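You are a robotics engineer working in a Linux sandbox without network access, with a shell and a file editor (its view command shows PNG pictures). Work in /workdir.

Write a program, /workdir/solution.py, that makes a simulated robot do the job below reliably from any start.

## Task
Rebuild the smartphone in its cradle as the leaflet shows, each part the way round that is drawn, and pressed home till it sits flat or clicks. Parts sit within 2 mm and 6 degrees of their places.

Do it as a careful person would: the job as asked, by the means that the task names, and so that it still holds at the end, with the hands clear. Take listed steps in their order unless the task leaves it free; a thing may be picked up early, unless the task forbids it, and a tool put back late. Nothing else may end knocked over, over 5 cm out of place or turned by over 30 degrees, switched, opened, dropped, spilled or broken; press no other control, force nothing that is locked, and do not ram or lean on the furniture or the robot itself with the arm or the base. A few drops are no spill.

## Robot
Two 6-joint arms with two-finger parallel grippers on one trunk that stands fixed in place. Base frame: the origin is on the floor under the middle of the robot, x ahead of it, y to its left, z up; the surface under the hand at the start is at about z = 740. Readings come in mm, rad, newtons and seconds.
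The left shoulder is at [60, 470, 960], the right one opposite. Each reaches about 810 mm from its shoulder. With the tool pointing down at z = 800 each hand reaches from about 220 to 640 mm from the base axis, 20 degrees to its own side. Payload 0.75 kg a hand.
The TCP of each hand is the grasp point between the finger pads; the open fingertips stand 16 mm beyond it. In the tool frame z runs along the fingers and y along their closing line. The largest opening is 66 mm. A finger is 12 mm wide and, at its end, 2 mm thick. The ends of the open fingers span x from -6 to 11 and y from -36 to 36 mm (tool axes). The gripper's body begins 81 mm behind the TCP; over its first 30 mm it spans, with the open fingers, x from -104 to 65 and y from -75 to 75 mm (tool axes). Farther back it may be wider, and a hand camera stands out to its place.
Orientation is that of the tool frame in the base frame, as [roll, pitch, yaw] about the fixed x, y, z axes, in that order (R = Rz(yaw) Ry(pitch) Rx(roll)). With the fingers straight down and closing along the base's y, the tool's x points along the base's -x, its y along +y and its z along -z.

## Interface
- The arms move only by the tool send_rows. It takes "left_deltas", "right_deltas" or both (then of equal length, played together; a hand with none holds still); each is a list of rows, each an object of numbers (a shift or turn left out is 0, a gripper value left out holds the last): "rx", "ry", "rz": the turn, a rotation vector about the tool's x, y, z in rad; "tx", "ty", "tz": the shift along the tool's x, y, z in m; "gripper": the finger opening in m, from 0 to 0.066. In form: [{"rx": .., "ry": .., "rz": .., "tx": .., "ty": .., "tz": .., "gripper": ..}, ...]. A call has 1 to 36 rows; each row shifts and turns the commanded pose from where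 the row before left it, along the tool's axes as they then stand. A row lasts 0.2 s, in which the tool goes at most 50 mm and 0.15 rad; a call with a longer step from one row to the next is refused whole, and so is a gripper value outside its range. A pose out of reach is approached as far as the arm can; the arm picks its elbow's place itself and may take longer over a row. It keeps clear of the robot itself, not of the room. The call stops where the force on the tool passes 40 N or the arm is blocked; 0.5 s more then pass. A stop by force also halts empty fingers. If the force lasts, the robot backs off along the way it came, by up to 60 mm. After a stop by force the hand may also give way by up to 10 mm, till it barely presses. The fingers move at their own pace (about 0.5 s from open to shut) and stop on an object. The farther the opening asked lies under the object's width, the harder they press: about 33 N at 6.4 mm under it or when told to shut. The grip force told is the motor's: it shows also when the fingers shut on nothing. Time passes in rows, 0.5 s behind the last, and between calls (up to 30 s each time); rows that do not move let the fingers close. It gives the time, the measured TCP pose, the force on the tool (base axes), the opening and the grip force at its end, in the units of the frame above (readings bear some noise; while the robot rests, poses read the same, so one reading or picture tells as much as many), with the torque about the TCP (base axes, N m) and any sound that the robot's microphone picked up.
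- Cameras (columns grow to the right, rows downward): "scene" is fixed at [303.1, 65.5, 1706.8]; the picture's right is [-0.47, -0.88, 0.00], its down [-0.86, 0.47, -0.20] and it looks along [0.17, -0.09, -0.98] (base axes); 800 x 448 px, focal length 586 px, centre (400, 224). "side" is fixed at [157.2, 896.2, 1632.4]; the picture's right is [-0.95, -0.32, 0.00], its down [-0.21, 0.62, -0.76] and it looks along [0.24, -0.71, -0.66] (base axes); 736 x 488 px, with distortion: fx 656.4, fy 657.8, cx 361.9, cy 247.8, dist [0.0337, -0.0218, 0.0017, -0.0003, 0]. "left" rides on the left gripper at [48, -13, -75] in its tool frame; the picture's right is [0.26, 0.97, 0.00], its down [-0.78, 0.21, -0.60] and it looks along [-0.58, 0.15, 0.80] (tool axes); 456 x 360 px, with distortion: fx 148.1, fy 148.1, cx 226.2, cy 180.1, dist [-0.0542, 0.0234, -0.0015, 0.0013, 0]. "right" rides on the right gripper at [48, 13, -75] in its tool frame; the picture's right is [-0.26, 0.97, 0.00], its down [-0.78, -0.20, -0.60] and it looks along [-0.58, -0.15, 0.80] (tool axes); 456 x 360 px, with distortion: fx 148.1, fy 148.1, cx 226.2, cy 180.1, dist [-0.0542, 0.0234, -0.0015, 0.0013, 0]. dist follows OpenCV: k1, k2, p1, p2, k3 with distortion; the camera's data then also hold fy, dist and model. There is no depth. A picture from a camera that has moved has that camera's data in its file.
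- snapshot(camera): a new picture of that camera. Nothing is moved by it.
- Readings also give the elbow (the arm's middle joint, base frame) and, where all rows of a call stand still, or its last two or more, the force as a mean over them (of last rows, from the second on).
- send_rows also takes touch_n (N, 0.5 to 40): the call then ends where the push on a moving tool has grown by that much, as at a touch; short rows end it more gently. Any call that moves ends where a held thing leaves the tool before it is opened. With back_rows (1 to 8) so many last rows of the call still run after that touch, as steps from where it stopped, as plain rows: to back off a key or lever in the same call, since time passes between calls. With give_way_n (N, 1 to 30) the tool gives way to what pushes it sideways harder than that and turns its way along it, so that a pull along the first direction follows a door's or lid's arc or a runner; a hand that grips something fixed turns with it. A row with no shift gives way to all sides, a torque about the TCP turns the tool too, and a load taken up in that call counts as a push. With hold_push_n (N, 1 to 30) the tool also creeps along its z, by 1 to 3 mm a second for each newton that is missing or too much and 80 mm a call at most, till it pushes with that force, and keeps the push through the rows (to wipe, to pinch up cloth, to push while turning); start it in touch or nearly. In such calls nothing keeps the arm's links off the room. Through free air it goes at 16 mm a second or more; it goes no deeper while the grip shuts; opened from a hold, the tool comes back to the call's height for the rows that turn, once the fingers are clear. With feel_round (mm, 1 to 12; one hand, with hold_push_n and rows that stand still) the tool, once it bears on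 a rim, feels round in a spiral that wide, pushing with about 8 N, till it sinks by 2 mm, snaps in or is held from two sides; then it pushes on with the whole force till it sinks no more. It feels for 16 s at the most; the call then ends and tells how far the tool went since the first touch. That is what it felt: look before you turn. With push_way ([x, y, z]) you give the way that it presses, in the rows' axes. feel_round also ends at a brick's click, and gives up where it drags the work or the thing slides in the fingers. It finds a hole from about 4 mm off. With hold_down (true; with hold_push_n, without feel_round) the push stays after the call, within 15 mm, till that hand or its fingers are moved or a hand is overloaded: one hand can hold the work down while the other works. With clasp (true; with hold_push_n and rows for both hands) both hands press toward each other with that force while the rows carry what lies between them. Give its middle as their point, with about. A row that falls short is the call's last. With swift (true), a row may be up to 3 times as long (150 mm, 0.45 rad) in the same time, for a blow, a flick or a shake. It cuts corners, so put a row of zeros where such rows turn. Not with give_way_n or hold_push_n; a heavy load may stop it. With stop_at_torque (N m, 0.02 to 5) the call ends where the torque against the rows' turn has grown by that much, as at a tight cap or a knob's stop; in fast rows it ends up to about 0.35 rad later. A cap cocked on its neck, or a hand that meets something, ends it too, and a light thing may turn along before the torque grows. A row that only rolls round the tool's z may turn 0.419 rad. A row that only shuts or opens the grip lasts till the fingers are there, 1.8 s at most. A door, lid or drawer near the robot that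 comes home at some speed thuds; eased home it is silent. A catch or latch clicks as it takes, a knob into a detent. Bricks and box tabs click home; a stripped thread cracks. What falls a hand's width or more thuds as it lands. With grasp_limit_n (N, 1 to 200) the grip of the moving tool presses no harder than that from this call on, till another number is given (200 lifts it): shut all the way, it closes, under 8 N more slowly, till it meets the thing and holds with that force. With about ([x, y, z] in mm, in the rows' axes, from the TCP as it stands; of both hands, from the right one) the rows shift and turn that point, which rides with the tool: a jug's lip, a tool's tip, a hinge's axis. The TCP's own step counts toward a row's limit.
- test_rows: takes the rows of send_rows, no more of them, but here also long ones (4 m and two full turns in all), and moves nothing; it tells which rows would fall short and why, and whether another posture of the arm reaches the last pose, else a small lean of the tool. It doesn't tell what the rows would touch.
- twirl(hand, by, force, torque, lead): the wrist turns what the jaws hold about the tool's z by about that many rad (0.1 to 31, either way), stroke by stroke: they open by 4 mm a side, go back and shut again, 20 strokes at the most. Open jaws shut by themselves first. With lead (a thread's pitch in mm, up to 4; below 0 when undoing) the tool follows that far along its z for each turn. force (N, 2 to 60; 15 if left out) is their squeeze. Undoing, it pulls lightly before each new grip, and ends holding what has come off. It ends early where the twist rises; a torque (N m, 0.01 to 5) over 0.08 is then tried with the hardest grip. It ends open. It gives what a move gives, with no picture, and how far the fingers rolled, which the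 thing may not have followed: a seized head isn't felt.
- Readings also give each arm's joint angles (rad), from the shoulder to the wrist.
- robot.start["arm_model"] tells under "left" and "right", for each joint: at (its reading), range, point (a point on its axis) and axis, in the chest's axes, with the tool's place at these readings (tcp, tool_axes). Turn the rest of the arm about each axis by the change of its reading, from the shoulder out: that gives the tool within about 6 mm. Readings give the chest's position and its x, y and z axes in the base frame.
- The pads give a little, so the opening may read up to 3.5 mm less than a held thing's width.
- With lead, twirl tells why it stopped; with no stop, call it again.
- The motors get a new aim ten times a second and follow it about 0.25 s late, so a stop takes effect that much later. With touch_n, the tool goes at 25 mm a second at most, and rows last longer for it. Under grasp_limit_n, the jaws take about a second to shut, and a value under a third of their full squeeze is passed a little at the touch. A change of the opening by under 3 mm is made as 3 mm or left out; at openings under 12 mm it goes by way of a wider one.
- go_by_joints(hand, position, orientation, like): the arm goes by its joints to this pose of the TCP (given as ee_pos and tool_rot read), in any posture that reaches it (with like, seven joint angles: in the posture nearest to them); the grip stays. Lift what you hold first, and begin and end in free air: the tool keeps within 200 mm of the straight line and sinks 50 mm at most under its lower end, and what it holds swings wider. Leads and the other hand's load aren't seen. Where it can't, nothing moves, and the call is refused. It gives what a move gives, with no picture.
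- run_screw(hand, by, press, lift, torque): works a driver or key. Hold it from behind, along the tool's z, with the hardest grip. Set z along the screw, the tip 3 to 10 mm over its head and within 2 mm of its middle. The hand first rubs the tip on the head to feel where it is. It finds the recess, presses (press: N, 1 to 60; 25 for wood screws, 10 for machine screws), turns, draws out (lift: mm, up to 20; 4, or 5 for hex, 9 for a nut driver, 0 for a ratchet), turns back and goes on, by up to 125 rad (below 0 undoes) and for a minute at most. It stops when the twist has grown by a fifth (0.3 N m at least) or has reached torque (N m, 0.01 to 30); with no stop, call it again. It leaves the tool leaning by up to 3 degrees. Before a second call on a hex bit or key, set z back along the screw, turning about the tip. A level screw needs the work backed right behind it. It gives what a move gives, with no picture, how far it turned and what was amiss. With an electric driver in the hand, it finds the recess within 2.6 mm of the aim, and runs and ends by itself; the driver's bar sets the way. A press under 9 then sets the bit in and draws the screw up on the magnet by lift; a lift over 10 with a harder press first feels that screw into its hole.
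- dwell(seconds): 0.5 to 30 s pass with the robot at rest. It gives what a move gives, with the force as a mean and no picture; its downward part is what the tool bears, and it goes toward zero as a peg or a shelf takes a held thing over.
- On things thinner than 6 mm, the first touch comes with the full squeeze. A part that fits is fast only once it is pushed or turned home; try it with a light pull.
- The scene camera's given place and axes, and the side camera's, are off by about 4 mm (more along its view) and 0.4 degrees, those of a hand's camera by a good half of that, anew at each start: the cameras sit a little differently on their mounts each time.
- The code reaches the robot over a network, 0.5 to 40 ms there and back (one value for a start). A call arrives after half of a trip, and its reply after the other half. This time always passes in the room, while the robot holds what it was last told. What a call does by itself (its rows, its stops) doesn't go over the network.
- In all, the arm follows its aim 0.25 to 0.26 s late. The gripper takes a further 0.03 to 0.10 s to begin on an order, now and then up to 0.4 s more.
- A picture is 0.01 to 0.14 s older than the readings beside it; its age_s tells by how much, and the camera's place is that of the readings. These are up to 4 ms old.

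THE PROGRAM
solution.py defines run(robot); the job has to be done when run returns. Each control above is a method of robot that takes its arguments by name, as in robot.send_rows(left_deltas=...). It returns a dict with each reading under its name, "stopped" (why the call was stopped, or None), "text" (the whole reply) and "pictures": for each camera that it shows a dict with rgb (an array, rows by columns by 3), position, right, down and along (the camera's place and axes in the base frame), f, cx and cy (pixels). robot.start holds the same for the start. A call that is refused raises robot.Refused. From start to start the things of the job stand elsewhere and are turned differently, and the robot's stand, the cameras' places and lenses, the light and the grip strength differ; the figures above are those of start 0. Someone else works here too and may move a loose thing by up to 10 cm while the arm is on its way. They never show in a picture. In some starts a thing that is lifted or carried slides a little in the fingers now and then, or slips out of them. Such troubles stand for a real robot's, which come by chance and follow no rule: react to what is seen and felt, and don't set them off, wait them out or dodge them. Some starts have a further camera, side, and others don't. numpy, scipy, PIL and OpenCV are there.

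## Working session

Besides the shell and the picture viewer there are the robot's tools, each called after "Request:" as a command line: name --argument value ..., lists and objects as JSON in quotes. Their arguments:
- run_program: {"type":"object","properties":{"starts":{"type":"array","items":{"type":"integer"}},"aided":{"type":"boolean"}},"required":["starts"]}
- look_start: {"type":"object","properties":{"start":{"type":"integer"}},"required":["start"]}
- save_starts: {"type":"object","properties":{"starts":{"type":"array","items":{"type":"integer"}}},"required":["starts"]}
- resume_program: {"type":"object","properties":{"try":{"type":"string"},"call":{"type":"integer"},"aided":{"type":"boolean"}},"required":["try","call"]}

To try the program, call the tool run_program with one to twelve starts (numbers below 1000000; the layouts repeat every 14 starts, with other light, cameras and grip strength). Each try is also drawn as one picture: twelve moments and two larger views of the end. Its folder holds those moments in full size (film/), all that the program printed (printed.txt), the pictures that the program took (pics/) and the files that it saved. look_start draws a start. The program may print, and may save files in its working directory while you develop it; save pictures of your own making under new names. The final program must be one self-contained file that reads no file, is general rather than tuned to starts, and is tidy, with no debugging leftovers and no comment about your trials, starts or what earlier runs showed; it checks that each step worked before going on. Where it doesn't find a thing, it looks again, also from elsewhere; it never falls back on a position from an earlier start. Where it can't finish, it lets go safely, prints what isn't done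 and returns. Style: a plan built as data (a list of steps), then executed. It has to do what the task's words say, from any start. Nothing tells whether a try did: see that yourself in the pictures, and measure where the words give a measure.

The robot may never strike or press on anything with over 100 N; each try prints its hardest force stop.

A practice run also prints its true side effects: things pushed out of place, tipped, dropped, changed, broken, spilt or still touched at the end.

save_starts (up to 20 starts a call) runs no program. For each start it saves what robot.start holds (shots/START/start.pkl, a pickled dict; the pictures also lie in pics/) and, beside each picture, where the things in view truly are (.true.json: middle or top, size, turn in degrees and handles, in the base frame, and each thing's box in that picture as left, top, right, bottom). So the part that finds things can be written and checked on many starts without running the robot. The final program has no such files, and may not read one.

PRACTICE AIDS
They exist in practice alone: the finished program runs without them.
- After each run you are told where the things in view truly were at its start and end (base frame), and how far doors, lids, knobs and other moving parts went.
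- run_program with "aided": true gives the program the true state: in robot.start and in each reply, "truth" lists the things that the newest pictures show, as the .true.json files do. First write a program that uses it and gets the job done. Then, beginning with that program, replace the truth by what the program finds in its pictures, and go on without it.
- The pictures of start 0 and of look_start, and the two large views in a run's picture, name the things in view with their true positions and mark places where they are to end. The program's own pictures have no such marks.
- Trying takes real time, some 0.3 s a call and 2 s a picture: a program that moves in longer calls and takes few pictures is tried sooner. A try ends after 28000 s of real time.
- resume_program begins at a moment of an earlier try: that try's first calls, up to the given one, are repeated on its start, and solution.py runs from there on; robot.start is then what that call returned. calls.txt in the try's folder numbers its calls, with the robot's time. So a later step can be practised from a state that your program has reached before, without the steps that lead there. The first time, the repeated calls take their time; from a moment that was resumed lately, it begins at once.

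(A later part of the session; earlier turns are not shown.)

```bash
cd /workdir && cat src/f_job.py
```

```text
# ------------------------------------------------------------------------------------------------ the job

LEANS = {44: 5, 36: .5, 28: 0, 20: 1, 10: 4}
CEILING, THIN, RELAY_COST = 785., 2.5, 6.
INSET, RISE, DOWN = 1.5, (2., 1.6), np.array([0, 0, -1.])
PARKING = {hand: flat(370, 340 * side, 900) @ leaning(0, .35) for hand, side in SIDE.items()}
FINGER_POINTS = np.array([(x + k * grown_x, y + k * grown_y, 16.6 - k * 31.6)
                          for k in (0, .05, .1, .16, .23, .3, .4, .6, 1)
                          for x, grown_x in ((-2.5, -7), (3.5, 0), (9.5, 6.3)) for y, grown_y in ((0, 2.8), (2, 11))])

# pose: the tool in the part's axes.  across: how wide the part is between the fingers.  kind: heading and lean.
Grip = namedtuple('Grip', 'pose across kind cost')
# spot: where the part is set down on the way, or None if it goes to its seat.
Leg = namedtuple('Leg', 'cost arm grip spot')


class Unfinished(Exception):
    pass


def seat_of(name):
    return flat(*PARTS[name].seat)


def outline_of(name):
    return at_height(rect(*PARTS[name].size[:2]), 0)


def grips_for(name, lowest_bite):
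    (length, width, height), bite = PARTS[name].size, max(PARTS[name].bite, lowest_bite)
    for quarter, (lean, cost) in product(range(4), LEANS.items()):
        across = length if quarter % 2 else width
        if across <= 60:
            pose = leaning(quarter * np.pi / 2, np.radians(lean), bite)
            yield Grip(pose, across, (quarter, lean), cost + 8 * (height < THIN and across < width))


def leading_corner(name, side):
    return np.array([-1, side, 0]) * PARTS[name].size / 2


def entering(name, side, tilt):
    """The part's pose from its seat as it enters, with the corner toward the arm lowest."""
    part, corner = PARTS[name], leading_corner(name, side)
    if part.hover is None:
        shift, (pitch, roll) = -INSET * np.sign(corner), np.maximum(tilt, np.divide(RISE, part.size[:2]))
    else:
        shift, (pitch, roll) = (0, 0, part.hover), tilt
    R = turn([-side * roll, -pitch, 0])
    return pose_of(R, corner - R @ corner + shift)


def intrusion(T, opening, height_under):
    """How deep the fingers or the hand would reach into things at this pose."""
    fingers = apply(T, np.vstack([(FINGER_POINTS + (0, opening / 2, 0)) * (1, side, 1) for side in (-1, 1)]))
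    hand = apply(T, HAND_OUTLINE[:-2])
    return max((height_under(fingers) - fingers[:, 2]).max(), (np.maximum(height_under(hand), TABLE_Z + 20) + 6 - hand[:, 2]).max(), 0)


def room_for(T, across, height_under, gaps):
    """The widest of these gaps by which the fingers can stand open around a part without meeting its neighbours."""
    least = intrusion(T, across, height_under)
    return next((gap for gap in gaps if intrusion(T, across + gap + 1.5, height_under) < least + .5), gaps[-1])


class Job:
    def __init__(self, robot):
        self.robot, self.belief = robot, Belief()
        self.arms = [Arm(robot, self.belief, hand) for hand in SIDE]
        self.sight = Sight(robot, self.belief)
        self.home, self.setbacks, self.misses, self.out = {}, Counter(), Counter(), set(SIDE)

    # ---------------------------------------------------------------- getting about

    def held_by(self, arm):
        return [name for name in PARTS if self.belief.parent.get(name) == arm.tool]

    def park(self, arm):
        if arm.hand in self.out:
            arm.send(arm.through(arm.way_to(PARKING[arm.hand], CEILING + 25)))
            self.out.remove(arm.hand)

    def go(self, arm, T, **options):
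        """Brings a hand over the work to a pose, once the other one is out of the way."""
        self.park(self.arms[arm is self.arms[0]])
        self.out.add(arm.hand)
        load = [apply(self.belief.local[name], outline_of(name)) for name in self.held_by(arm)]
        far = np.hypot(*(apply(T, TIP) - arm.tip())[:2]) > 25 or np.abs(arm.angles_for(T) - arm.angles).max() > .3
        arm.run_in(T, way=arm.way_to(raised(T, 8), CEILING, load) if far else [], **options)

    def look_from(self, arm, x, y, z):
        views = [flat(x, y, z) @ leaning(heading * SIDE[arm.hand], lean) for lean in (.6, .4) for heading in (0, -.3, -.6, -1.2, .5)]
        self.go(arm, next((T for T in views if arm.reaches(T)), views[2]), opening=66)
        return self.sight.picture(arm)

    def nearer_arm(self, y):
        """The arm for work at this y; near the middle, the one that is out already."""
        return max(self.arms, key=lambda arm: y * SIDE[arm.hand] + 50 * (arm.hand in self.out))

    # ---------------------------------------------------------------- finding things

    def survey(self):
        """Measures the fingers in the hand cameras, and finds the cradle, the mats and the back cover."""
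        left, right = self.arms
        for arm in self.arms:
            picture = Picture(self.robot.start['pictures'][arm.hand])
            picture.image[..., 1:] = 0
            self.belief.learn(*self.sight.match(arm, picture, arm.tool)[1])
        self.find_fixture(left, 'cradle', 540, 20)
        self.find_fixture(left, 'wide mat', 500, 220)
        self.belief.put(BACK, None, flat(500, 230, TABLE_Z), spread(50, 5, .1, 1))
        self.find(BACK)
        self.find_fixture(right, 'module mat', 500, -180)

    def find_fixture(self, arm, name, x, y):
        sigma, level = spread(10, .2, .001, .1), TABLE_Z + MAT_HEIGHT
        self.belief.put(name, None, flat(x, y, level), sigma)
        for part in PARTS:
            if PARTS[part].mat == name:
                self.belief.put(part, name, flat(*PARTS[part].stand, STAND_HEIGHT), spread(.5, .15, .004, .01))
        for dx, dy in ((-25, 0), (-60, 50), (-60, -50), (-100, 0)):
            picture = self.look_from(arm, x + dx, y + dy + 40 * SIDE[arm.hand] * (name == 'cradle'), 870)
            if self.sight.search(arm, picture, name, (x, y, level), 140, np.radians(np.arange(-32, 33, 4)), sigma):
                self.sight.see(arm, picture, 'cradle')
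                self.sight.see(arm, picture, arm.tool)
                return
        raise Unfinished(f'the {name} was not found')

    def find(self, name):
        """Looks for a part around where it was last believed to be, then further and further off."""
        large = max(PARTS[name].size) > 100
        (x, y), z, step = self.belief.pose(name)[:2, 3], *((870, 130) if large else (805, 80))
        places = {(np.clip(x + i * step, 400, 560), np.clip(y + j * step, -380, 420)) for i, j in product(range(-1, 2), range(-2, 3))}
        for px, py in sorted(places, key=lambda place: np.hypot((4 if large else 1) * (place[0] - x), place[1] - y)):
            arm = self.nearer_arm(py)
            picture = self.look_from(arm, px - 15, py, z)
            self.take_bearings(arm, picture, [name])
            if self.search(arm, picture, name, px, py):
                note('FOUND', name, untwist(self.belief.pose(name)) * (1, 1, 1, 57.3, 57.3, 57.3), level=0)  #D
                return
        raise Unfinished(f'the {name} was not found')

    def search(self, arm, picture, name, x, y):
        part = PARTS[name]
        large = max(part.size) > 100
        yaws = yaw_of(self.belief.pose(name)) + np.radians(np.arange(-part.period / 2, part.period / 2, 7.5 if max(part.size) > 50 else 15))
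        return self.sight.search(arm, picture, name, (x, y, TABLE_Z + 4 + 8 * (not large)), 195 if large else 120, yaws, spread(4, 2.5, .05, .15))

    def take_bearings(self, arm, picture, doubtful):
        """Measures the nearest of the large things, and the phone if it is near, which tells where the camera is."""
        def distance(name):
            return np.linalg.norm(self.belief.pose(name)[:3, 3] - arm.tip())

        self.sight.see(arm, picture, min((name for name in ('cradle', *MATS) if name in self.belief.local), key=distance), doubtful)
        for host in (FRAME, BOARD):
            if host in self.home and host not in doubtful and distance(host) < 130:
                if host == FRAME or any(PARTS[name].host == host for name in doubtful):
                    self.measure(arm, picture, host, doubtful)

    def measure(self, arm, picture, name, without=()):
        """Tells whether a part shows at or near the pose at which it is believed to be."""
        if self.sight.see(arm, picture, name, without):
            return True
        cov = self.belief.cov.copy()
        self.belief.loosen(name, spread(3, 1.5, .1, .15))
        if self.sight.see(arm, picture, name, without):
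            return True
        self.belief.cov = cov
        return False

    def check(self, arm, name, either_way=False):
        picture = self.sight.picture(arm)
        self.take_bearings(arm, picture, [name])
        if either_way:
            self.sight.tell_ends_apart(arm, picture, name)
        seen = self.measure(arm, picture, name)
        note('   OFFSET', name, self.offset(name) * (1, 1, 1, 1e3, 1e3, 1e3), level=1 if np.abs(self.offset(name)).max() < 10 else 3)  #D
        return seen

    def back_cover_moved(self, arm, name):
        """Tells whether the back cover, lying near where a hand works on another part, is found in a new place."""
        x, y, _ = before = self.belief.pose(BACK)[:3, 3]
        if name == BACK or self.belief.parent[BACK] is not None or np.linalg.norm(before - arm.tip()) > 200:
            return False
        picture = self.sight.picture(arm)
        self.take_bearings(arm, picture, [name])
        if not self.measure(arm, picture, BACK):
            self.search(arm, picture, BACK, x, y)
        note('BACKMOVED', before, self.belief.pose(BACK)[:3, 3], level=1) if np.linalg.norm(self.belief.pose(BACK)[:3, 3] - before) > 10 else 0  #D
        return np.linalg.norm(self.belief.pose(BACK)[:3, 3] - before) > 10

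    def inspect(self, *names):
        """Measures parts in the phone from above and from two sides, and looks for those that aren't there."""
        x, y, _ = np.mean([self.place_of(name)[:3, 3] for name in names], 0)
        arm, sightings = self.nearer_arm(y), Counter()
        for name in names:
            self.belief.put(name, PARTS[name].host, seat_of(name), spread(1.5, 1, .06, .06 if max(PARTS[name].size) < 100 else .02))
        for dx, dy in ((-8, 0), (-75, -10), (-45, 70)):
            picture = self.look_from(arm, x + dx, y + dy * SIDE[arm.hand], 795)
            self.take_bearings(arm, picture, names)
            sightings.update(name for name in names if self.measure(arm, picture, name))
        for name in names:
            note('  INSPECT', name, sightings[name], self.offset(name) * (1, 1, 1, 1e3, 1e3, 1e3), 'misfit', np.array(self.misfit(name)), level=0)  #D
            if sightings[name] < 2:
                self.find(name)

    def place_of(self, name):
        return self.belief.pose(PARTS[name].host) @ seat_of(name)

    def offset(self, name):
        return untwist(inv(self.place_of(name)) @ self.belief.pose(name))

    def corner_offsets(self, name, pose=np.eye(4)):
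        """How far the part's corners are from where they would be at this pose from its seat."""
        return apply(twist(self.offset(name)), outline_of(name)) - apply(pose, outline_of(name))

    def misfit(self, name):
        """How far the part's corners are aside of their places, and above them, at the most."""
        offsets = self.corner_offsets(name)
        return np.abs(offsets[:, :2]).max(), offsets[:, 2].max()

    # ---------------------------------------------------------------- choosing how to carry

    def surroundings(self, name, pose):
        return self.sight.relief(*pose[:2, 3], 180, .6, self.belief.family(name))

    def overhangs(self, name):
        """Tells whether the fingertips can reach below a part's underside."""
        return self.belief.parent[name] in (PARTS[name].mat or FRAME, FRAME)

    def tilt_for(self, arm, name, grip_pose):
        """The least pitch or roll at which an arm with this grip can bring the part to its seat, or None."""
        way = np.array([1, 0] if abs(grip_pose[0, 1]) > .7 else [0, 1])
        tilts = (way * tilt for tilt in np.radians(np.arange(0, 27, 2)))
        return next((tilt for tilt in tilts if arm.works_at(self.place_of(name) @ entering(name, SIDE[arm.hand], tilt) @ grip_pose)), None)

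    def grip_cost(self, arm, name, grip):
        """A grip costs the more, the more often it or one across the same sides has been tried in vain."""
        return grip.cost + self.setbacks[name, arm.hand, grip.across] + self.setbacks[name, arm.hand, grip.kind]

    def ways_in(self, name, grips):
        """The arms and grips with which a part can be brought to its seat."""
        place, width = self.place_of(name), PARTS[name].size[1]
        height_under = self.surroundings(name, place)
        for arm, grip in product(self.arms, grips):
            tilt = self.tilt_for(arm, name, grip.pose)
            if tilt is not None:
                T = place @ entering(name, SIDE[arm.hand], tilt) @ grip.pose
                squeeze = sum(intrusion(T, grip.across + gap, height_under) for gap in (2, 5))
                cost = .04 * np.degrees(tilt.max()) ** 2 + squeeze + 3 * (not arm.reaches(T, .06)) + 12 * (grip.across != width > 50)
                yield Leg(cost + self.grip_cost(arm, name, grip), arm, grip, None)

    def next_leg(self, name):
        """The best way to take a part to its seat, or else to a free spot from which another grip can take it on."""
        here = self.belief.pose(name)
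        height_under = self.surroundings(name, here)

        def pick_cost(arm, grip):
            T = here @ grip.pose
            return 2 * intrusion(T, min(grip.across + 4, 66), height_under) if arm.works_at(T, .015) else np.inf

        def by_cost(legs):
            return sorted((leg for leg in legs if leg.cost < np.inf), key=lambda leg: leg.cost)

        grips = list(grips_for(name, -np.inf if self.overhangs(name) else .1))
        levelled = inv(here) @ flat(*here[:3, 3], yaw_of(here))
        if levelled[2, 2] < np.cos(.03):
            grips += [grip._replace(pose=levelled @ grip.pose, cost=grip.cost + 1) for grip in grips]
        legs = by_cost(leg._replace(cost=leg.cost + pick_cost(leg.arm, leg.grip)) for leg in self.ways_in(name, grips))
        picks = by_cost(Leg(self.grip_cost(arm, name, grip) + pick_cost(arm, grip) + RELAY_COST, arm, grip, None)
                        for arm, grip in product(self.arms, grips))
        onward = by_cost(self.ways_in(name, list(grips_for(name, .1))))
        for awkwardness, spot in self.free_spots(name) if picks and onward else ():
            if legs and legs[0].cost < picks[0].cost + onward[0].cost + awkwardness + .5:
                break
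            first, second = (next((leg for leg in options[:12] if leg.arm.works_at(spot @ leg.grip.pose, .08)), None)
                             for options in (picks, onward))
            if first:
                rest = second.cost if second else 50 + 30 * awkwardness
                legs = by_cost(legs + [first._replace(cost=first.cost + awkwardness + rest, spot=spot)])
< truncated lines 281-324 >
...s[name, arm.hand, grip.across] += 1.5
            self.setbacks[name, arm.hand, grip.kind] += 1.5
            self.misses[name, arm.hand] += arm.opening < grip.across
            arm.open(opening)
            arm.rise(25, pace=.5)
            belief.loosen(name, spread(3, .4, .02, .15))
            return False
        belief.hand_over(name, arm.tool, spread(.7, .4, .03, .02))
        belief.local[name][1, 3] = 0
        self.home.pop(name, None)
        arm.holding = arm.opening
        arm.rise(25, pace=.5)
        return True

    def let_go(self, arm, name, onto):
        """Opens as far as there is room, and rises clear of the part."""
        self.belief.hand_over(name, onto, spread(.5, .5, .03, .02))
        height_under = self.surroundings(name, self.belief.pose(name))
        room = room_for(raised(arm.pose(), -1.5 if PARTS[name].clicks else .7), arm.opening, height_under, (10, 7, 5, 3.5))
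        note('   room', room)  #D
        arm.open(arm.opening + room)
        arm.rise(16, pace=.5)

    def check_hold(self, arm, name):
        """Measures how the part sits between the fingers now."""
        self.belief.loosen(name, spread(.8, .8, .05, .05))
        return self.check(arm, name)

    def set_down(self, arm, name, spot=None):
        """Lays a part on the table, at a given spot or else at the first that the hand reaches."""
        def goal():
            T = spot @ inv(self.belief.local[name])
            return raised(T, max(spot[2, 3] - apply(T, FINGER_POINTS)[:, 2].min(), 0))

        if spot is None:
            spots = (spot for _, spot in self.free_spots(name) if arm.works_at(spot @ inv(self.belief.local[name])))
            spot = next(spots, self.belief.pose(name))
        self.go(arm, raised(goal(), 16))
        if self.back_cover_moved(arm, name):
            return self.set_down(arm, name)
        self.check_hold(arm, name)
        arm.run_in(raised(goal(), 4), learn=.7)
        arm.run_in(raised(goal(), -1), learn=0)
        self.let_go(arm, name, None)
        x, y, _ = self.belief.local[name][:3, 3]
        self.belief.put(name, None, flat(x, y, spot[2, 3], yaw_of(self.belief.local[name])), spread(2, .3, .003, .06))

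    def draw_in(self, arm, name, tilt):
        """Sets a part's lowest corner down inside its brackets and draws it up against them, first across, then along.

        Tells whether the picture shows it between them."""
        side, place = SIDE[arm.hand], self.place_of(name)
        corner, pose = leading_corner(name, side), entering(name, side, tilt)
        along, across = np.sign(corner[:2, None]) * place[:3, :2].T

        def stray():
            return apply(self.belief.pose(name), corner) - apply(place, corner)

        def push(way, force):
            arm.lead(pose_of(None, way * (max(-way @ stray(), 0) + .5)) @ arm.pose(), force)
            note('   push', stray() * (1, -side, 1), (self.offset(name)[3:] * 1e3).round(), level=2)  #D

        def straighten(force):
            roll, _, yaw = self.offset(name)[3:]
            R = place[:3, :3] @ turn([side * np.clip(-side * roll - max(tilt[1], .008), 0, .03), 0, -yaw]) @ place[:3, :3].T
            pivot = apply(self.belief.pose(name), corner)
            arm.lead(pose_of(R, pivot - R @ pivot) @ arm.pose(), force)

        def between_brackets():
            self.jolted(FRAME)
            self.belief.loosen(name, spread(.8, .4, .015, .02))
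            seen = self.check(arm, name)
            short = -np.sign(corner[:2]) * self.corner_offsets(name, pose @ flat(*INSET * np.sign(corner[:2])))[:, :2]
            note('  DRAWN', name, seen, 'corner', (apply(twist(self.offset(name)), corner) - corner) * (1, -side, 1), (self.offset(name)[3:] * 1e3).round(), 'worst', np.array([short.min(), short.max()]), level=0)  #D
            return seen and short.min() > -.95 and short.max() < 1.15

        T = place @ pose @ inv(self.belief.local[name])
        arm.settle(raised(T, 5), 1., 1.5, tries=3)
        arm.settle(raised(T, .3), .9, 1.2, tries=8)
        push(DOWN, 4.5 * DOWN)
        push(across, 4.5 * DOWN + 1.5 * across)
        straighten(4.5 * DOWN + .7 * across)
        push(along, 4.5 * DOWN + .5 * across + (2.5 if PARTS[name].size[1] > 50 and tilt[1] < .02 else 1.5) * along)
        arm.lead(arm.pose(), 2 * DOWN)
        if between_brackets():
            return True
        if np.abs(stray()[:2]).max() > .8:
            return False
        straighten(2 * DOWN)
        return between_brackets()

    def hover_over(self, arm, name, tilt):
        """Holds a part just over its seat, high enough for the fingertips to keep clear of its neighbours."""
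        pose = entering(name, SIDE[arm.hand], tilt)
        T = self.place_of(name) @ pose @ inv(self.belief.local[name])
        height_under = self.surroundings(name, T)
        lift = max(intrusion(raised(T, -2.7), arm.opening + gap, height_under) for gap in (4, 8, 13)) * (name != FRAME)
        arm.settle(raised(T, lift + 5), 1., 1.5, tries=3)
        for i in range(16):
            arm.run_in(raised(T, lift), learn=.4)
            offsets = self.corner_offsets(name, raised(pose, lift))
            if np.all(np.abs(offsets) < (1 + .06 * i) * np.array([.6, .6, .9])):
                break
        note('  HOVER', name, i, 'lift %.1f' % lift, self.offset(name)[:3], (self.offset(name)[3:] * 1e3).round(), level=0)  #D
        return True

    def insert(self, arm, name):
        """Puts the part in the hand into its place, or lays it on the table if it is held too badly for that."""
        part = PARTS[name]
        for above in (18, 8, 8, 8):
            tilt = self.tilt_for(arm, name, inv(self.belief.local[name]))
            if tilt is None:
                break
            self.go(arm, raised(self.place_of(name) @ entering(name, SIDE[arm.hand], tilt) @ inv(self.belief.local[name]), above))
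            if not self.check_hold(arm, name):
                break
            if above < 10 and arm.reaches(self.place_of(name) @ entering(name, SIDE[arm.hand], tilt) @ inv(self.belief.local[name]), -.02):
                if (self.draw_in if part.hover is None else self.hover_over)(arm, name, tilt):
                    self.let_go(arm, name, part.host)
                    self.jolted(part.host)
                    return True
                arm.rise(8, pace=.5)
        note('SHIFTED', name, level=0)  #D
        self.set_down(arm, name)
        return False

    def jolted(self, name):
        """Allows for the play that a part and those under it have in their places."""
        while name in PARTS:
            self.belief.loosen(name, spread(.2, 0, 0, .002) if name == FRAME else spread(.6, .3, .01, .015))
            name = PARTS[name].host

    def carry(self, name, leg):
        """Takes a part one leg further; tells whether it has been put into the phone."""
        note('LEG', name, leg.arm.hand, 'cost %.1f' % leg.cost, 'heading %.0f' % np.degrees(yaw_of(leg.grip.pose)), 'lean %.0f' % np.degrees(np.arcsin(leg.grip.pose[2, 0])), *(('tilt', np.degrees(self.tilt_for(leg.arm, name, leg.grip.pose))) if leg.spot is None else ('to', untwist(leg.spot)[[0, 1, 5]])), level=1)  #D
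        try:
            if not self.pick(leg.arm, name, leg.grip):
                return False
            checkpoint(self, 'held ' + name)  #D
            if leg.spot is not None:
                self.set_down(leg.arm, name, leg.spot)
                return False
            self.setbacks[name, leg.arm.hand, leg.grip.across] += .5
            return self.insert(leg.arm, name)
        except Dropped:
            checkpoint(self, 'dropped ' + name)  #D
            self.belief.hand_over(name, None, spread(20, 20, .3, .5))
            leg.arm.rise(20)
            self.find(name)
            return False

    # ---------------------------------------------------------------- pressing

    def pointing(self, spot):
        """The arm that gets to a spot best, and its pose with the fingertips on it."""
        def touch(arm, lean):
            away = spot - SHOULDER[arm.hand]
            return flat(*spot, np.arctan2(away[1], away[0]) + .35 * SIDE[arm.hand]) @ flat(x=1) @ leaning(0, lean)

        arm, lean = min(product(self.arms, np.radians([30, 36, 42])),
                        key=lambda c: max(c[0].angles_for(touch(*c))[1], 1.02) + .1 * c[1] - .03 * (c[0].hand in self.out))
        return arm, touch(arm, lean)

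    def nudge(self, name):
        """Pushes a part that lies a little off toward its place, from the side on which it stands out the most.

        Tells whether there was room for the fingers there."""
        outline, here = outline_of(name), self.belief.pose(name)
        proud = (self.corner_offsets(name) * np.sign(outline))[:, :2]
        corner, axis = np.unravel_index(proud.argmax(), proud.shape)
        weights = (outline[:, axis] == outline[corner, axis]) * np.maximum(proud[:, axis], 0) ** 2
        handle = weights @ (outline - 4 * np.sign(outline) * (np.arange(3) != axis)) / weights.sum()
        outward = np.r_[here[:2, axis], 0] * np.sign(outline[corner, axis])
        arm, T = self.pointing(apply(here, handle + (0, 0, min(PARTS[name].size[2] / 2, 2))))
        height_under = self.sight.relief(*here[:2, 3], 180, .5, ())
        free = [back for back in np.arange(0, 9, .5)
                if max(intrusion(flat(*(back + more) * outward) @ T, 0, height_under) for more in (0, 1, 2)) < .4]
        if not free:
            return False
        clear = free[0]
        start = flat(*(clear + 2) * outward) @ T
        self.go(arm, raised(start, 16), opening=0)
        arm.settle(raised(start, 8), 1., 1.5, tries=4)
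        arm.settle(start, 1., .6, rise=8, tries=8)
        note('  NUDGE', name, arm.hand, 'handle', handle[:2], 'out', outward, 'clear', clear, 'proud %.1f' % proud.max(), 'at', arm.tip() - apply(start, TIP), level=0)  #D
        arm.lead(flat(*(clear - proud.max() - .7) * outward) @ T, np.zeros(3))
        note('     went', arm.tip() - apply(start, TIP), level=0)  #D
        arm.rise(16, pace=.5)
        self.jolted(PARTS[name].host)
        return True

    def press(self, name, hardest):
        """Presses a part with the fingertips, spread if it is a wide one, harder and harder till it clicks."""
        part, clicks = PARTS[name], self.clicks()
        arm, T = self.pointing(apply(self.belief.pose(name), (0, 0, part.size[2])))
        self.go(arm, raised(T, 10), opening=.4 * part.size[1] * (part.size[1] > 50))
        arm.run_in(raised(T, 3), rise=6, learn=.7)
        arm.settle(raised(T, .8), .9, 1., rise=6, tries=8)
        touching, down = arm.aim, arm.bracing(.8 * DOWN + .23 * T[:3, 2])
        for force in range(7, hardest + 1, 5):
            ran = arm.send([touching + force * down], rest=2)
            note(f'   push {force}', apply(T, TIP) - arm.tip(), 'F', arm.force, 'aim1 %.3f' % arm.aim[1], self.clicks() > clicks)  #D
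            if self.clicks() > clicks or not ran or np.hypot(*(apply(T, TIP) - arm.tip())[:2]) > min(part.size[:2]) / 4 + .08 * force:
                break
        if ran:
            arm.send([touching], rest=0)
        arm.rise(16, pace=.5)
        note('  PRESSED', name, force, self.clicks() > clicks, level=0)  #D
        self.jolted(part.host)

    # ---------------------------------------------------------------- steps

    def heard(self, *sounds):
        return sum(arm.heard[sound] for arm in self.arms for sound in sounds)

    def clicks(self):
        """How many parts have been heard to click home, less those heard to pop out again."""
        return self.heard('snap', 'click') - self.heard('pop')

    def fit(self, name):
        """Carries, nudges and presses a part till it has clicked, or till the pictures show it lying flat in its place."""
        part, clicks, presses, nudges = PARTS[name], self.clicks(), 0, 0
        for _ in range(16):
            (aside, above), (x, y, *_, yaw) = self.misfit(name), self.offset(name)
            above -= .6 * (name == FRAME)
            down = above < 1 and aside < 1.9 - 1.6 * max(above - .5, 0)
            if (self.clicks() > clicks and np.hypot(x, y) < 4 or down and presses > 2) if part.clicks else down:
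                self.belief.put(name, part.host, seat_of(name) @ flat(x, y, 0, yaw), spread(.15, .1, .002, .2 / max(part.size)))
                self.home[name] = self.heard('pop')
                checkpoint(self, 'done ' + name)  #D
                return
            if aside < (2.2 if part.clicks else .8) and above < 4 and abs(yaw) < .07 and presses < (3 if part.clicks else 1):
                self.press(name, 7 if not part.clicks else 32 if 'cover' in name else 17 + 5 * (presses > 1))
                presses += 1
            else:
                leg = self.next_leg(name)
                if above < 4 and aside < (8 if leg is None else 3.2 * (nudges < 2 and not part.clicks)) and self.nudge(name):
                    nudges += 1
                elif leg is None:
                    break
                elif self.carry(name, leg):
                    presses = nudges = 0
                else:
                    continue
            self.inspect(name)
            checkpoint(self, 'placed ' + name)  #D
        self.home.pop(name, None)
        raise Unfinished(f'the {name} could not be fitted')

    def confirm(self, *names):
        """Makes sure that parts have stayed in their places; those that have clicked are in doubt only after a pop."""
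        names = [name for name in names if not PARTS[name].clicks or self.heard('pop') > self.home[name]]
        if names:
            self.inspect(*names)
        for name in names:
            self.fit(name)

    def withdraw(self):
        """Puts down what a hand still holds, and takes both hands away."""
        for arm in self.arms:
            for name in self.held_by(arm):
                self.set_down(arm, name)
            self.park(arm)


PLAN = [
    (Job.survey,),
    (Job.fit, FRAME),
    (Job.fit, 'earpiece'),
    (Job.fit, 'wide camera'),
    (Job.fit, 'main camera'),
    (Job.confirm, 'earpiece'),
    (Job.fit, 'vibration unit'),
    (Job.fit, 'loudspeaker'),
    (Job.fit, 'charging socket'),
    (Job.confirm, 'vibration unit', 'loudspeaker'),
    (Job.fit, BOARD),
    (Job.fit, 'card reader'),
    (Job.confirm, BOARD),
    (Job.fit, 'chip shield'),
    (Job.confirm, BOARD),
    (Job.fit, 'battery'),
    (Job.confirm, 'vibration unit', 'loudspeaker', 'charging socket'),
    (Job.fit, 'speaker cover'),
    (Job.confirm, BOARD, 'card reader', 'chip shield'),
    (Job.fit, 'board cover'),
    (Job.confirm, 'battery', 'speaker cover'),
    (Job.confirm, 'earpiece', 'wide camera', 'main camera'),
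    (Job.fit, BACK),
]


def run(robot):
    job = Job(robot)
    try:
        for action, *names in PLAN:
            action(job, *names)
    except (Unfinished, robot.Refused) as trouble:
        print(f'Stopped: {trouble}. Not fitted:', ', '.join(name for name in PARTS if name not in job.home))
    job.withdraw()
```

```bash
cd /workdir && sed -n 278,328p src/f_job.py
```

```text
            if first:
                rest = second.cost if second else 50 + 30 * awkwardness
                legs = by_cost(legs + [first._replace(cost=first.cost + awkwardness + rest, spot=spot)])
        return legs[0] if legs else None

    def free_spots(self, name):
        """Poses on the table between the arms with room for the part and the fingers, the least awkward first."""
        length, width, _ = PARTS[name].size
        height_under = self.sight.relief(430, 0, 280, 2, self.belief.family(name))
        grid = np.array([(x, y, 0) for x, y in product(np.linspace(-.5, .5, 31), repeat=2)])
        room = grid * (length + (14 if length > 60 else 36), width + 30, 0)
        places = product(range(360, 441, 20), range(-160, 161, 20), np.radians(np.arange(-120, 121, 15)))
        for awkwardness, x, y, yaw in sorted((np.hypot(x - 400, y) / 200 + abs(yaw) / 2, x, y, yaw) for x, y, yaw in places):
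            if height_under(apply(flat(x, y, 0, yaw), room)).max() < TABLE_Z + 1:
                yield awkwardness, flat(x, y, TABLE_Z, yaw)

    # ---------------------------------------------------------------- carrying

    def pick(self, arm, name, grip):
        """Takes a part; tells whether it is in the hand."""
        belief, height = self.belief, PARTS[name].size[2]
        planned = belief.pose(name)
        height_under, clear = self.surroundings(name, planned), height - min(PARTS[name].bite, 0)
        opening = min(grip.across + room_for(planned @ grip.pose, grip.across, height_under, (18, 12, 8, 6, 4)), 66)
        self.go(arm, raised(planned @ grip.pose, clear + 22), opening=min(grip.across + 30, 66))
        if self.back_cover_moved(arm, name):
            return False
        for above in (clear + 5, None):
            if not self.check(arm, name, either_way=above and PARTS[name].period == 360):
                self.setbacks[name, arm.hand, grip.across] += 1
                self.find(name)
                return False
            if np.abs(untwist(inv(planned) @ belief.pose(name)) / (8, 8, 8, .2, .2, .2)).max() > 1:
                return False
            if above:
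                arm.settle(raised(belief.pose(name) @ grip.pose, above), 1.5, 1.5, tries=3)
        arm.open(opening, rest=0)
        T = raised(belief.pose(name) @ grip.pose, -.6 * min(self.misses[name, arm.hand], 2))
        arm.settle(raised(T, clear + 3), 1., 1.5, tries=4)
        if arm.settle(T, .9, .5, rise=clear + 3, tries=12):
            note('   at', apply(T, TIP) - arm.tip(), 'opening', opening)  #D
            if height < THIN and not self.overhangs(name):
                arm.lead(raised(arm.pose(), -.5), 1.5 * DOWN)
            arm.open(grip.across - (4.5 if height < 3 else 6), rest=5)
        note('   shut', apply(T, TIP) - arm.tip(), 'width', arm.opening, 'of', grip.across, level=1 if -1.6 < arm.opening - grip.across < .5 else 0)  #D
        if not -2.2 < arm.opening - grip.across < 1:
            self.setbacks[name, arm.hand, grip.across] += 1.5
            self.setbacks[name, arm.hand, grip.kind] += 1.5
            self.misses[name, arm.hand] += arm.opening < grip.across
            arm.open(opening)
            arm.rise(25, pace=.5)
```

```bash
cd /workdir && cat src/d_arm.py
```

```text
# ------------------------------------------------------------------------------------------------ belief

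class Belief:
    """A Kalman filter over the arms' joint offsets and the poses of things, each relative to its parent."""

    def __init__(self):
        self.local, self.parent, self.slot, self.readings = {}, {}, {}, {}
        self.cov = np.zeros((0, 0))

    def put(self, name, parent, value, sigma):
        if name not in self.slot:
            self.slot[name] = slice(len(self.cov), len(self.cov) + 6)
            self.cov = np.pad(self.cov, (0, 6))
        self.local[name], self.parent[name] = value, parent
        self.cov[self.slot[name]] = self.cov[:, self.slot[name]] = 0
        self.loosen(name, sigma)

    def loosen(self, name, sigma):
        self.cov[self.slot[name], self.slot[name]] += np.diag(np.square(sigma))

    def fade(self, name, keep, sigma):
        self.local[name] = twist(keep * untwist(self.local[name]))
        self.cov[self.slot[name]] *= keep
        self.cov[:, self.slot[name]] *= keep
        self.loosen(name, sigma * np.sqrt(1 - keep ** 2))

    def locate(self, name, seen_from=None):
        """A pose, and how it changes with the state, in its own axes."""
        T, J = np.eye(4), np.zeros((6, len(self.cov)))
        if name is not None:
            local, own = self.local[name], np.eye(6)
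            if name in self.readings:
                remainder, angles = self.readings[name]
                local, own = forward(angles + self.local[name])
                local = remainder @ local
            T, J = self.locate(self.parent[name])
            T, J = T @ local, adjoint(inv(local)) @ J
            J[:, self.slot[name]] += own
        if seen_from is not None:
            origin, K = self.locate(seen_from)
            T = inv(origin) @ T
            J = J - adjoint(inv(T)) @ K
        return T, J

    def pose(self, name, seen_from=None):
        return self.locate(name, seen_from)[0]

    def hand_over(self, name, parent, sigma):
        T, J = self.locate(name, parent)
        self.cov[self.slot[name]] = J @ self.cov
        self.cov[:, self.slot[name]] = self.cov @ J.T
        self.local[name], self.parent[name] = T, parent
        self.loosen(name, sigma)

    def learn(self, J, prior, shift, information):
        """Takes in that the quantity J, expected within the covariance prior, is best estimated as shift."""
        gain = self.cov @ J.T @ np.linalg.inv(prior)
        step = gain @ shift
        self.cov -= gain @ (prior - np.linalg.inv(np.linalg.inv(prior) + information)) @ gain.T
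        self.cov = (self.cov + self.cov.T) / 2
        for name, slot in self.slot.items():
            self.local[name] = self.local[name] + step[slot] if name in self.readings else self.local[name] @ twist(step[slot])

    def family(self, name, without=()):
        children = [child for child, parent in self.parent.items() if parent == name and child not in without]
        return [name] + [member for child in children for member in self.family(child, without)]


# ------------------------------------------------------------------------------------------------ arms

SIDE = {'left': 1, 'right': -1}
SHOULDER = {hand: np.array([60., 470. * side, 960.]) for hand, side in SIDE.items()}
LINKS = [(0, 0, 0), (0, 0, 0), (59.55, 0, 300), (300, 0, 0), (0, 0, 0), (0, 0, 0)]
AXES = np.eye(3)[[2, 1, 1, 0, 1, 0]]
WRIST_TO_TOOL = pose_of([[0, 0, 1], [0, 1, 0], [-1, 0, 0]], (199.7, 0, 0))
JOINT_STOPS = np.array([(-3.05, -1.8, .25, -3.05, -1.8, -3.04), (3.05, 1.215, 3.1, 3.05, 2.19, 3.04)])
WORKING_RANGE = np.array([(-2.5, -1.5, .5, -2.2, .2, -2.9), (2.5, 1.175, 2.7, 2.2, 2.05, 2.9)])
STAND_FRONT, STAND_TOP = 212., 828.
FRICTION = np.array([7, 16, 11, 4, 4, 5]) * 1e-3
STIFFNESS = np.array([75, 200, 170, 23, 28, 10]) * 1e3
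LEVERS = spread(1, 1, 200, 200)
WOBBLE = spread(.5, .5, .005, .005)
TIP = np.array([3.5, 0, 16.6])
HAND_OUTLINE = np.array([(x, side * y, z) for x, y, z in ((-104, 35, -96), (65, 40, -81), (0, 75, -81), (3.5, 36, 16.6))
                         for side in (-1, 1)])


def forward(angles):
    """The tool's pose from the shoulder at these joint angles, and its Jacobian in the tool's own axes."""
    T, points, axes = np.eye(4), [], []
    for angle, axis, link in zip(angles - (0, 0, np.pi / 2, 0, 0, 0), AXES, LINKS):
        T = T @ pose_of(turn(axis * angle), link)
        points.append(T[:3, 3])
        axes.append(T[:3, :3] @ axis)
    T = T @ WRIST_TO_TOOL
    return T, np.hstack([np.cross(axes, T[:3, 3] - points) @ T[:3, :3], axes @ T[:3, :3]]).T


def backward(T):
    """Joint angles (elbow up, wrist bent down) for a tool pose; out of reach, the elbow comes out too straight."""
    wrist = T @ inv(WRIST_TO_TOOL)
    x, y, z = wrist[:3, 3]
    upper, fore, crook = np.hypot(*LINKS[2][::2]), LINKS[3][0], np.arctan2(*LINKS[2][::2])
    bend = np.arccos(np.clip((x * x + y * y + z * z - upper ** 2 - fore ** 2) / (2 * upper * fore), -1, 1))
    waist = np.arctan2(y, x)
    shoulder = np.arctan2(np.hypot(x, y), z) - np.arctan2(fore * np.sin(bend), upper + fore * np.cos(bend)) - crook
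    R = (turn([0, 0, waist]) @ turn([0, shoulder + bend + crook - np.pi / 2, 0])).T @ wrist[:3, :3]
    return np.array([waist, shoulder, bend + crook,
                     np.arctan2(R[1, 0], -R[2, 0]), np.arccos(np.clip(R[0, 0], -1, 1)), np.arctan2(R[0, 1], R[0, 2])])


def tip_jacobian(angles):
    tool, J = forward(angles)
    return tool[:3, :3] @ (adjoint(pose_of(None, -TIP)) @ J)[:3]


def leaning(heading, lean, height=0.):
    """The tool's pose when the fingers point toward heading, lean from the plumb line and end at this height."""
    R = turn([0, 0, heading]) @ turn([0, -lean, 0]) @ np.diag([1., -1, -1])
    point = TIP - (5 * np.clip(lean / .4, -1, 1), 0, 0)
    lowest = min(R[2] @ (TIP + (x, 0, 0) - point) for x in (-6, 6))
    return pose_of(R, (0, 0, height - lowest) - R @ point)


def row_between(A, B):
    step = untwist(inv(A) @ B) * (1e-3, 1e-3, 1e-3, 1, 1, 1)
    return dict(zip(('tx', 'ty', 'tz', 'rx', 'ry', 'rz'), map(float, step)))


class Dropped(Exception):
    pass


class Arm:
    """Leads one soft arm by the aims of its joints, allowing for their friction and for the sag it has met."""

    def __init__(self, robot, belief, hand):
        self.robot, self.belief, self.hand = robot, belief, hand
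        self.base, self.joints, self.tool, self.camera = (f'{hand} {what}' for what in ('base', 'joints', 'tool', 'camera'))
        self.sag, self.read, self.blur, self.heard, self.holding = spread(0, 3, 0, 0), None, .7, Counter(), 0.
        belief.put(self.base, None, pose_of(None, SHOULDER[hand]), spread(5, .5, .0005, .001))
        belief.put(self.joints, self.base, np.zeros(6), [.012, .008, .008, .05, .05, .05])
        belief.put(self.tool, self.joints, np.eye(4), WOBBLE)
        self.take(robot.start)
        self.aim = self.angles
        mount = inv(self.read) @ Picture(robot.start['pictures'][hand]).pose
        belief.put(self.camera, self.tool, mount, spread(2.2, 2.2, .006, .006))

    def take(self, reply):
        """Takes in the readings of a reply."""
        def told(what):
            return np.array(reply[f'{self.hand}_{what}'], float)

        read = pose_of(Rotation.from_euler('xyz', told('tool_rot')).as_matrix(), told('ee_pos'))
        if self.read is not None:
            moved = untwist(inv(self.read) @ read) * LEVERS
            self.belief.fade(self.tool, np.exp(-np.linalg.norm(moved) / 200), WOBBLE)
        mirror = np.array([-1, 1, 1, -1, 1, -1]) if self.hand == 'left' else 1
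        self.read, self.angles, self.opening = read, told('joint angles')[[0, 1, 3, 4, 5, 6]] * mirror, float(told('grip_width'))
        self.belief.readings[self.joints] = pose_of(None, -SHOULDER[self.hand]) @ read @ inv(forward(self.angles)[0]), self.angles
        self.heard.update({sound: str(reply.get('heard')).count(sound) for sound in ('snap', 'click', 'pop')})
        self.force, self.time, self.reply = told('wrist_force'), reply['time_s'], {k: v for k, v in reply.items() if k not in ('pictures', 'truth', 'arm_model')}  #D
        news = [l for l in reply['text'].split('\n') if l and not l.startswith(('left_', 'right_', 'time_s', 'chest', 'truth')) and 'joints allow' not in l and 'stops so far' not in l]  #D
        if news and reply is not self.robot.start: note('NEWS', self.time, news)  #D

    def pose(self):
        return self.belief.pose(self.tool)

    def tip(self):
        return apply(self.pose(), TIP)

    def angles_for(self, T):
        """The joint readings at which the tool truly has this pose."""
        local = self.belief.local
        return backward(inv(local[self.base]) @ T @ inv(local[self.tool])) - local[self.joints]

    def pose_at(self, angles):
        local = self.belief.local
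        return local[self.base] @ forward(angles + local[self.joints])[0] @ local[self.tool]

    def reaches(self, T, spare=0.):
        angles, (x, _, z) = self.angles_for(T), apply(T, HAND_OUTLINE).T
        in_range = (angles > WORKING_RANGE[0] + spare) & (angles < WORKING_RANGE[1] - spare)
        return bool(in_range.all() and np.all((x > STAND_FRONT) | (z > STAND_TOP)))

    def works_at(self, T, spare=0.):
        """Tells whether the hand can come down onto a pose from above."""
        return self.reaches(T, spare) and self.reaches(raised(T, 40), spare)

    def call(self, rows, **options):
        reply = self.robot.send_rows(**{self.hand + '_deltas': rows}, **options)
        self.take(reply)
        ran = not reply['stopped'] and 'out of reach' not in reply['text']
        if not ran:
            self.aim = self.angles
        if self.holding and ('left the tool' in reply['text'] or self.opening < self.holding - 2.5):
            self.holding = 0.
            raise Dropped
        return ran

    def send(self, aims, opening=None, rest=1, pace=1., **options):
        """Leads the joints' aim through these angles; tells whether all of it ran."""
        legs = []
        for aim in np.clip(aims, *JOINT_STOPS):
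            start, count, excess = legs[-1][1] if legs else self.aim, 1, 1
            while excess >= 1:
                count = int(np.ceil(count * excess))
                stops = [start + (aim - start) * i / count for i in range(count + 1)]
                poses = [forward(angles)[0] for angles in stops]
                steps = np.array([untwist(inv(A) @ B) for A, B in zip(poses, poses[1:])]).reshape(-1, 2, 3)
                excess = (np.linalg.norm(steps, axis=2) / (48, .145)).max() / pace
            legs += zip(map(row_between, poses, poses[1:]), stops[1:])
        if opening is not None:
            legs[0][0]['gripper'] = float(np.clip(opening / 1000, 0, .066))
        legs += [({}, legs[-1][1])] * rest
        for first in range(0, len(legs), 36):
            rows, stops = zip(*legs[first:first + 36])
            self.aim = stops[-1]
            if not self.call(list(rows), **options):
                return False
        return True

    def through(self, path):
        """The aims that lead the joints through these angles against their weight and friction."""
        def against_sag(angles):
            T, J = forward(angles)
            J = np.vstack([T[:3, :3] @ J[:3], T[:3, :3] @ J[3:]]) * LEVERS[:, None]
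            return np.linalg.solve(J.T @ J + 100 * np.eye(6), J.T @ (self.sag * LEVERS))

        return [now + against_sag(now) + FRICTION * np.clip((now - before) / .004, -1, 1)
                for before, now in zip([self.angles] + path, path)]

    def bracing(self, force):
        """What the aims must lie ahead of the joints for the fingertips to push with this force."""
        return np.dot(force, tip_jacobian(self.angles)) / STIFFNESS

    def lead(self, T, force):
        """Leads the tool a short way to a pose while the fingertips push with a force."""
        step = self.angles_for(T) - self.angles
        self.send([aim + self.bracing(force) for aim in self.through([self.angles + step * share for share in (.3, .7, 1)])], rest=2)

    def open(self, to, rest=2):
        self.holding = 0.
        self.send([self.aim], to, rest)

    def lift_off(self):
        """An aim at which the shoulder alone raises the hand a little; where all joints set off at once, it dips first."""
        aim = self.aim.copy()
        aim[1] = self.through([self.angles - (0, .005, 0, 0, 0, 0)])[0][1]
        return aim

    def rise(self, by, **options):
        T = self.pose()
        self.send([self.lift_off()] + self.through([self.angles_for(raised(T, by * share)) for share in (.4, 1)]), **options)

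    def way_to(self, T, ceiling, load=()):
        """Joint angles that lead up, over and down to a pose, with the hand and its load above a height in between."""
        outline = np.vstack([HAND_OUTLINE, *load])

        def lifted(pose):
            return self.angles_for(raised(pose, max(ceiling - apply(pose, outline)[:, 2].min(), 0)))

        first, last = lifted(self.pose()), lifted(T)
        count = int(np.abs(last - first).max() / .27) + 1
        return [lifted(self.pose_at(first + (last - first) * i / count)) for i in range(count + 1)]

    def run_in(self, T, rise=8., way=(), learn=1., **options):
        """Comes down onto a pose with every joint turning its set way, so that friction holds each back alike each time.

        Returns by how much the fingertips missed it."""
        goal = self.angles_for(T)
        J, wrist = tip_jacobian(goal), np.array([.016 * np.sign(goal[3]), .016, .012])
        run = np.r_[np.linalg.solve(J[:, :3], (0, 0, -rise) - J[:, 3:] @ wrist), wrist]
        ran = self.send([self.lift_off()] + self.through([*way] + [goal - share * run for share in (1, .7, .35, 0)]), **options)
        miss = apply(T, TIP) - self.tip()
        if ran and self.reaches(T, -.03):
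            share = learn if len(way) or np.linalg.norm(miss) < 3.5 else learn / 2
            (A, _), (B, _) = forward(self.angles), forward(goal)
            error = np.r_[B[:3, 3] - A[:3, 3], untwist(B @ inv(A))[3:]]
            self.sag = np.clip(self.sag + share * error, -15 / LEVERS, 15 / LEVERS)
        note(f'   run t={self.time} miss', miss, T[:3, :3] @ untwist(inv(self.pose()) @ T)[3:] * 1e3, 'F', self.force, 'sag', (self.sag * (1, 1, 1, 1e3, 1e3, 1e3)).round(), 'q', self.angles, level=2)  #D
        return miss

    def settle(self, T, aside, height, rise=8., tries=10):
        """Runs in till the fingertips are within these distances of a pose, allowing a little more each time.

        Where they stop just short time after time, they rest on something, which will do for the height."""
        short = 0
        for i in range(tries):
            miss = self.run_in(T, rise, learn=.4 if i else .7) / (1 + .08 * i)
            short = short + 1 if -2 < miss[2] < -height else 0
            if np.hypot(*miss[:2]) < aside and (abs(miss[2]) < height or short > 2):
                return True
        return False
```

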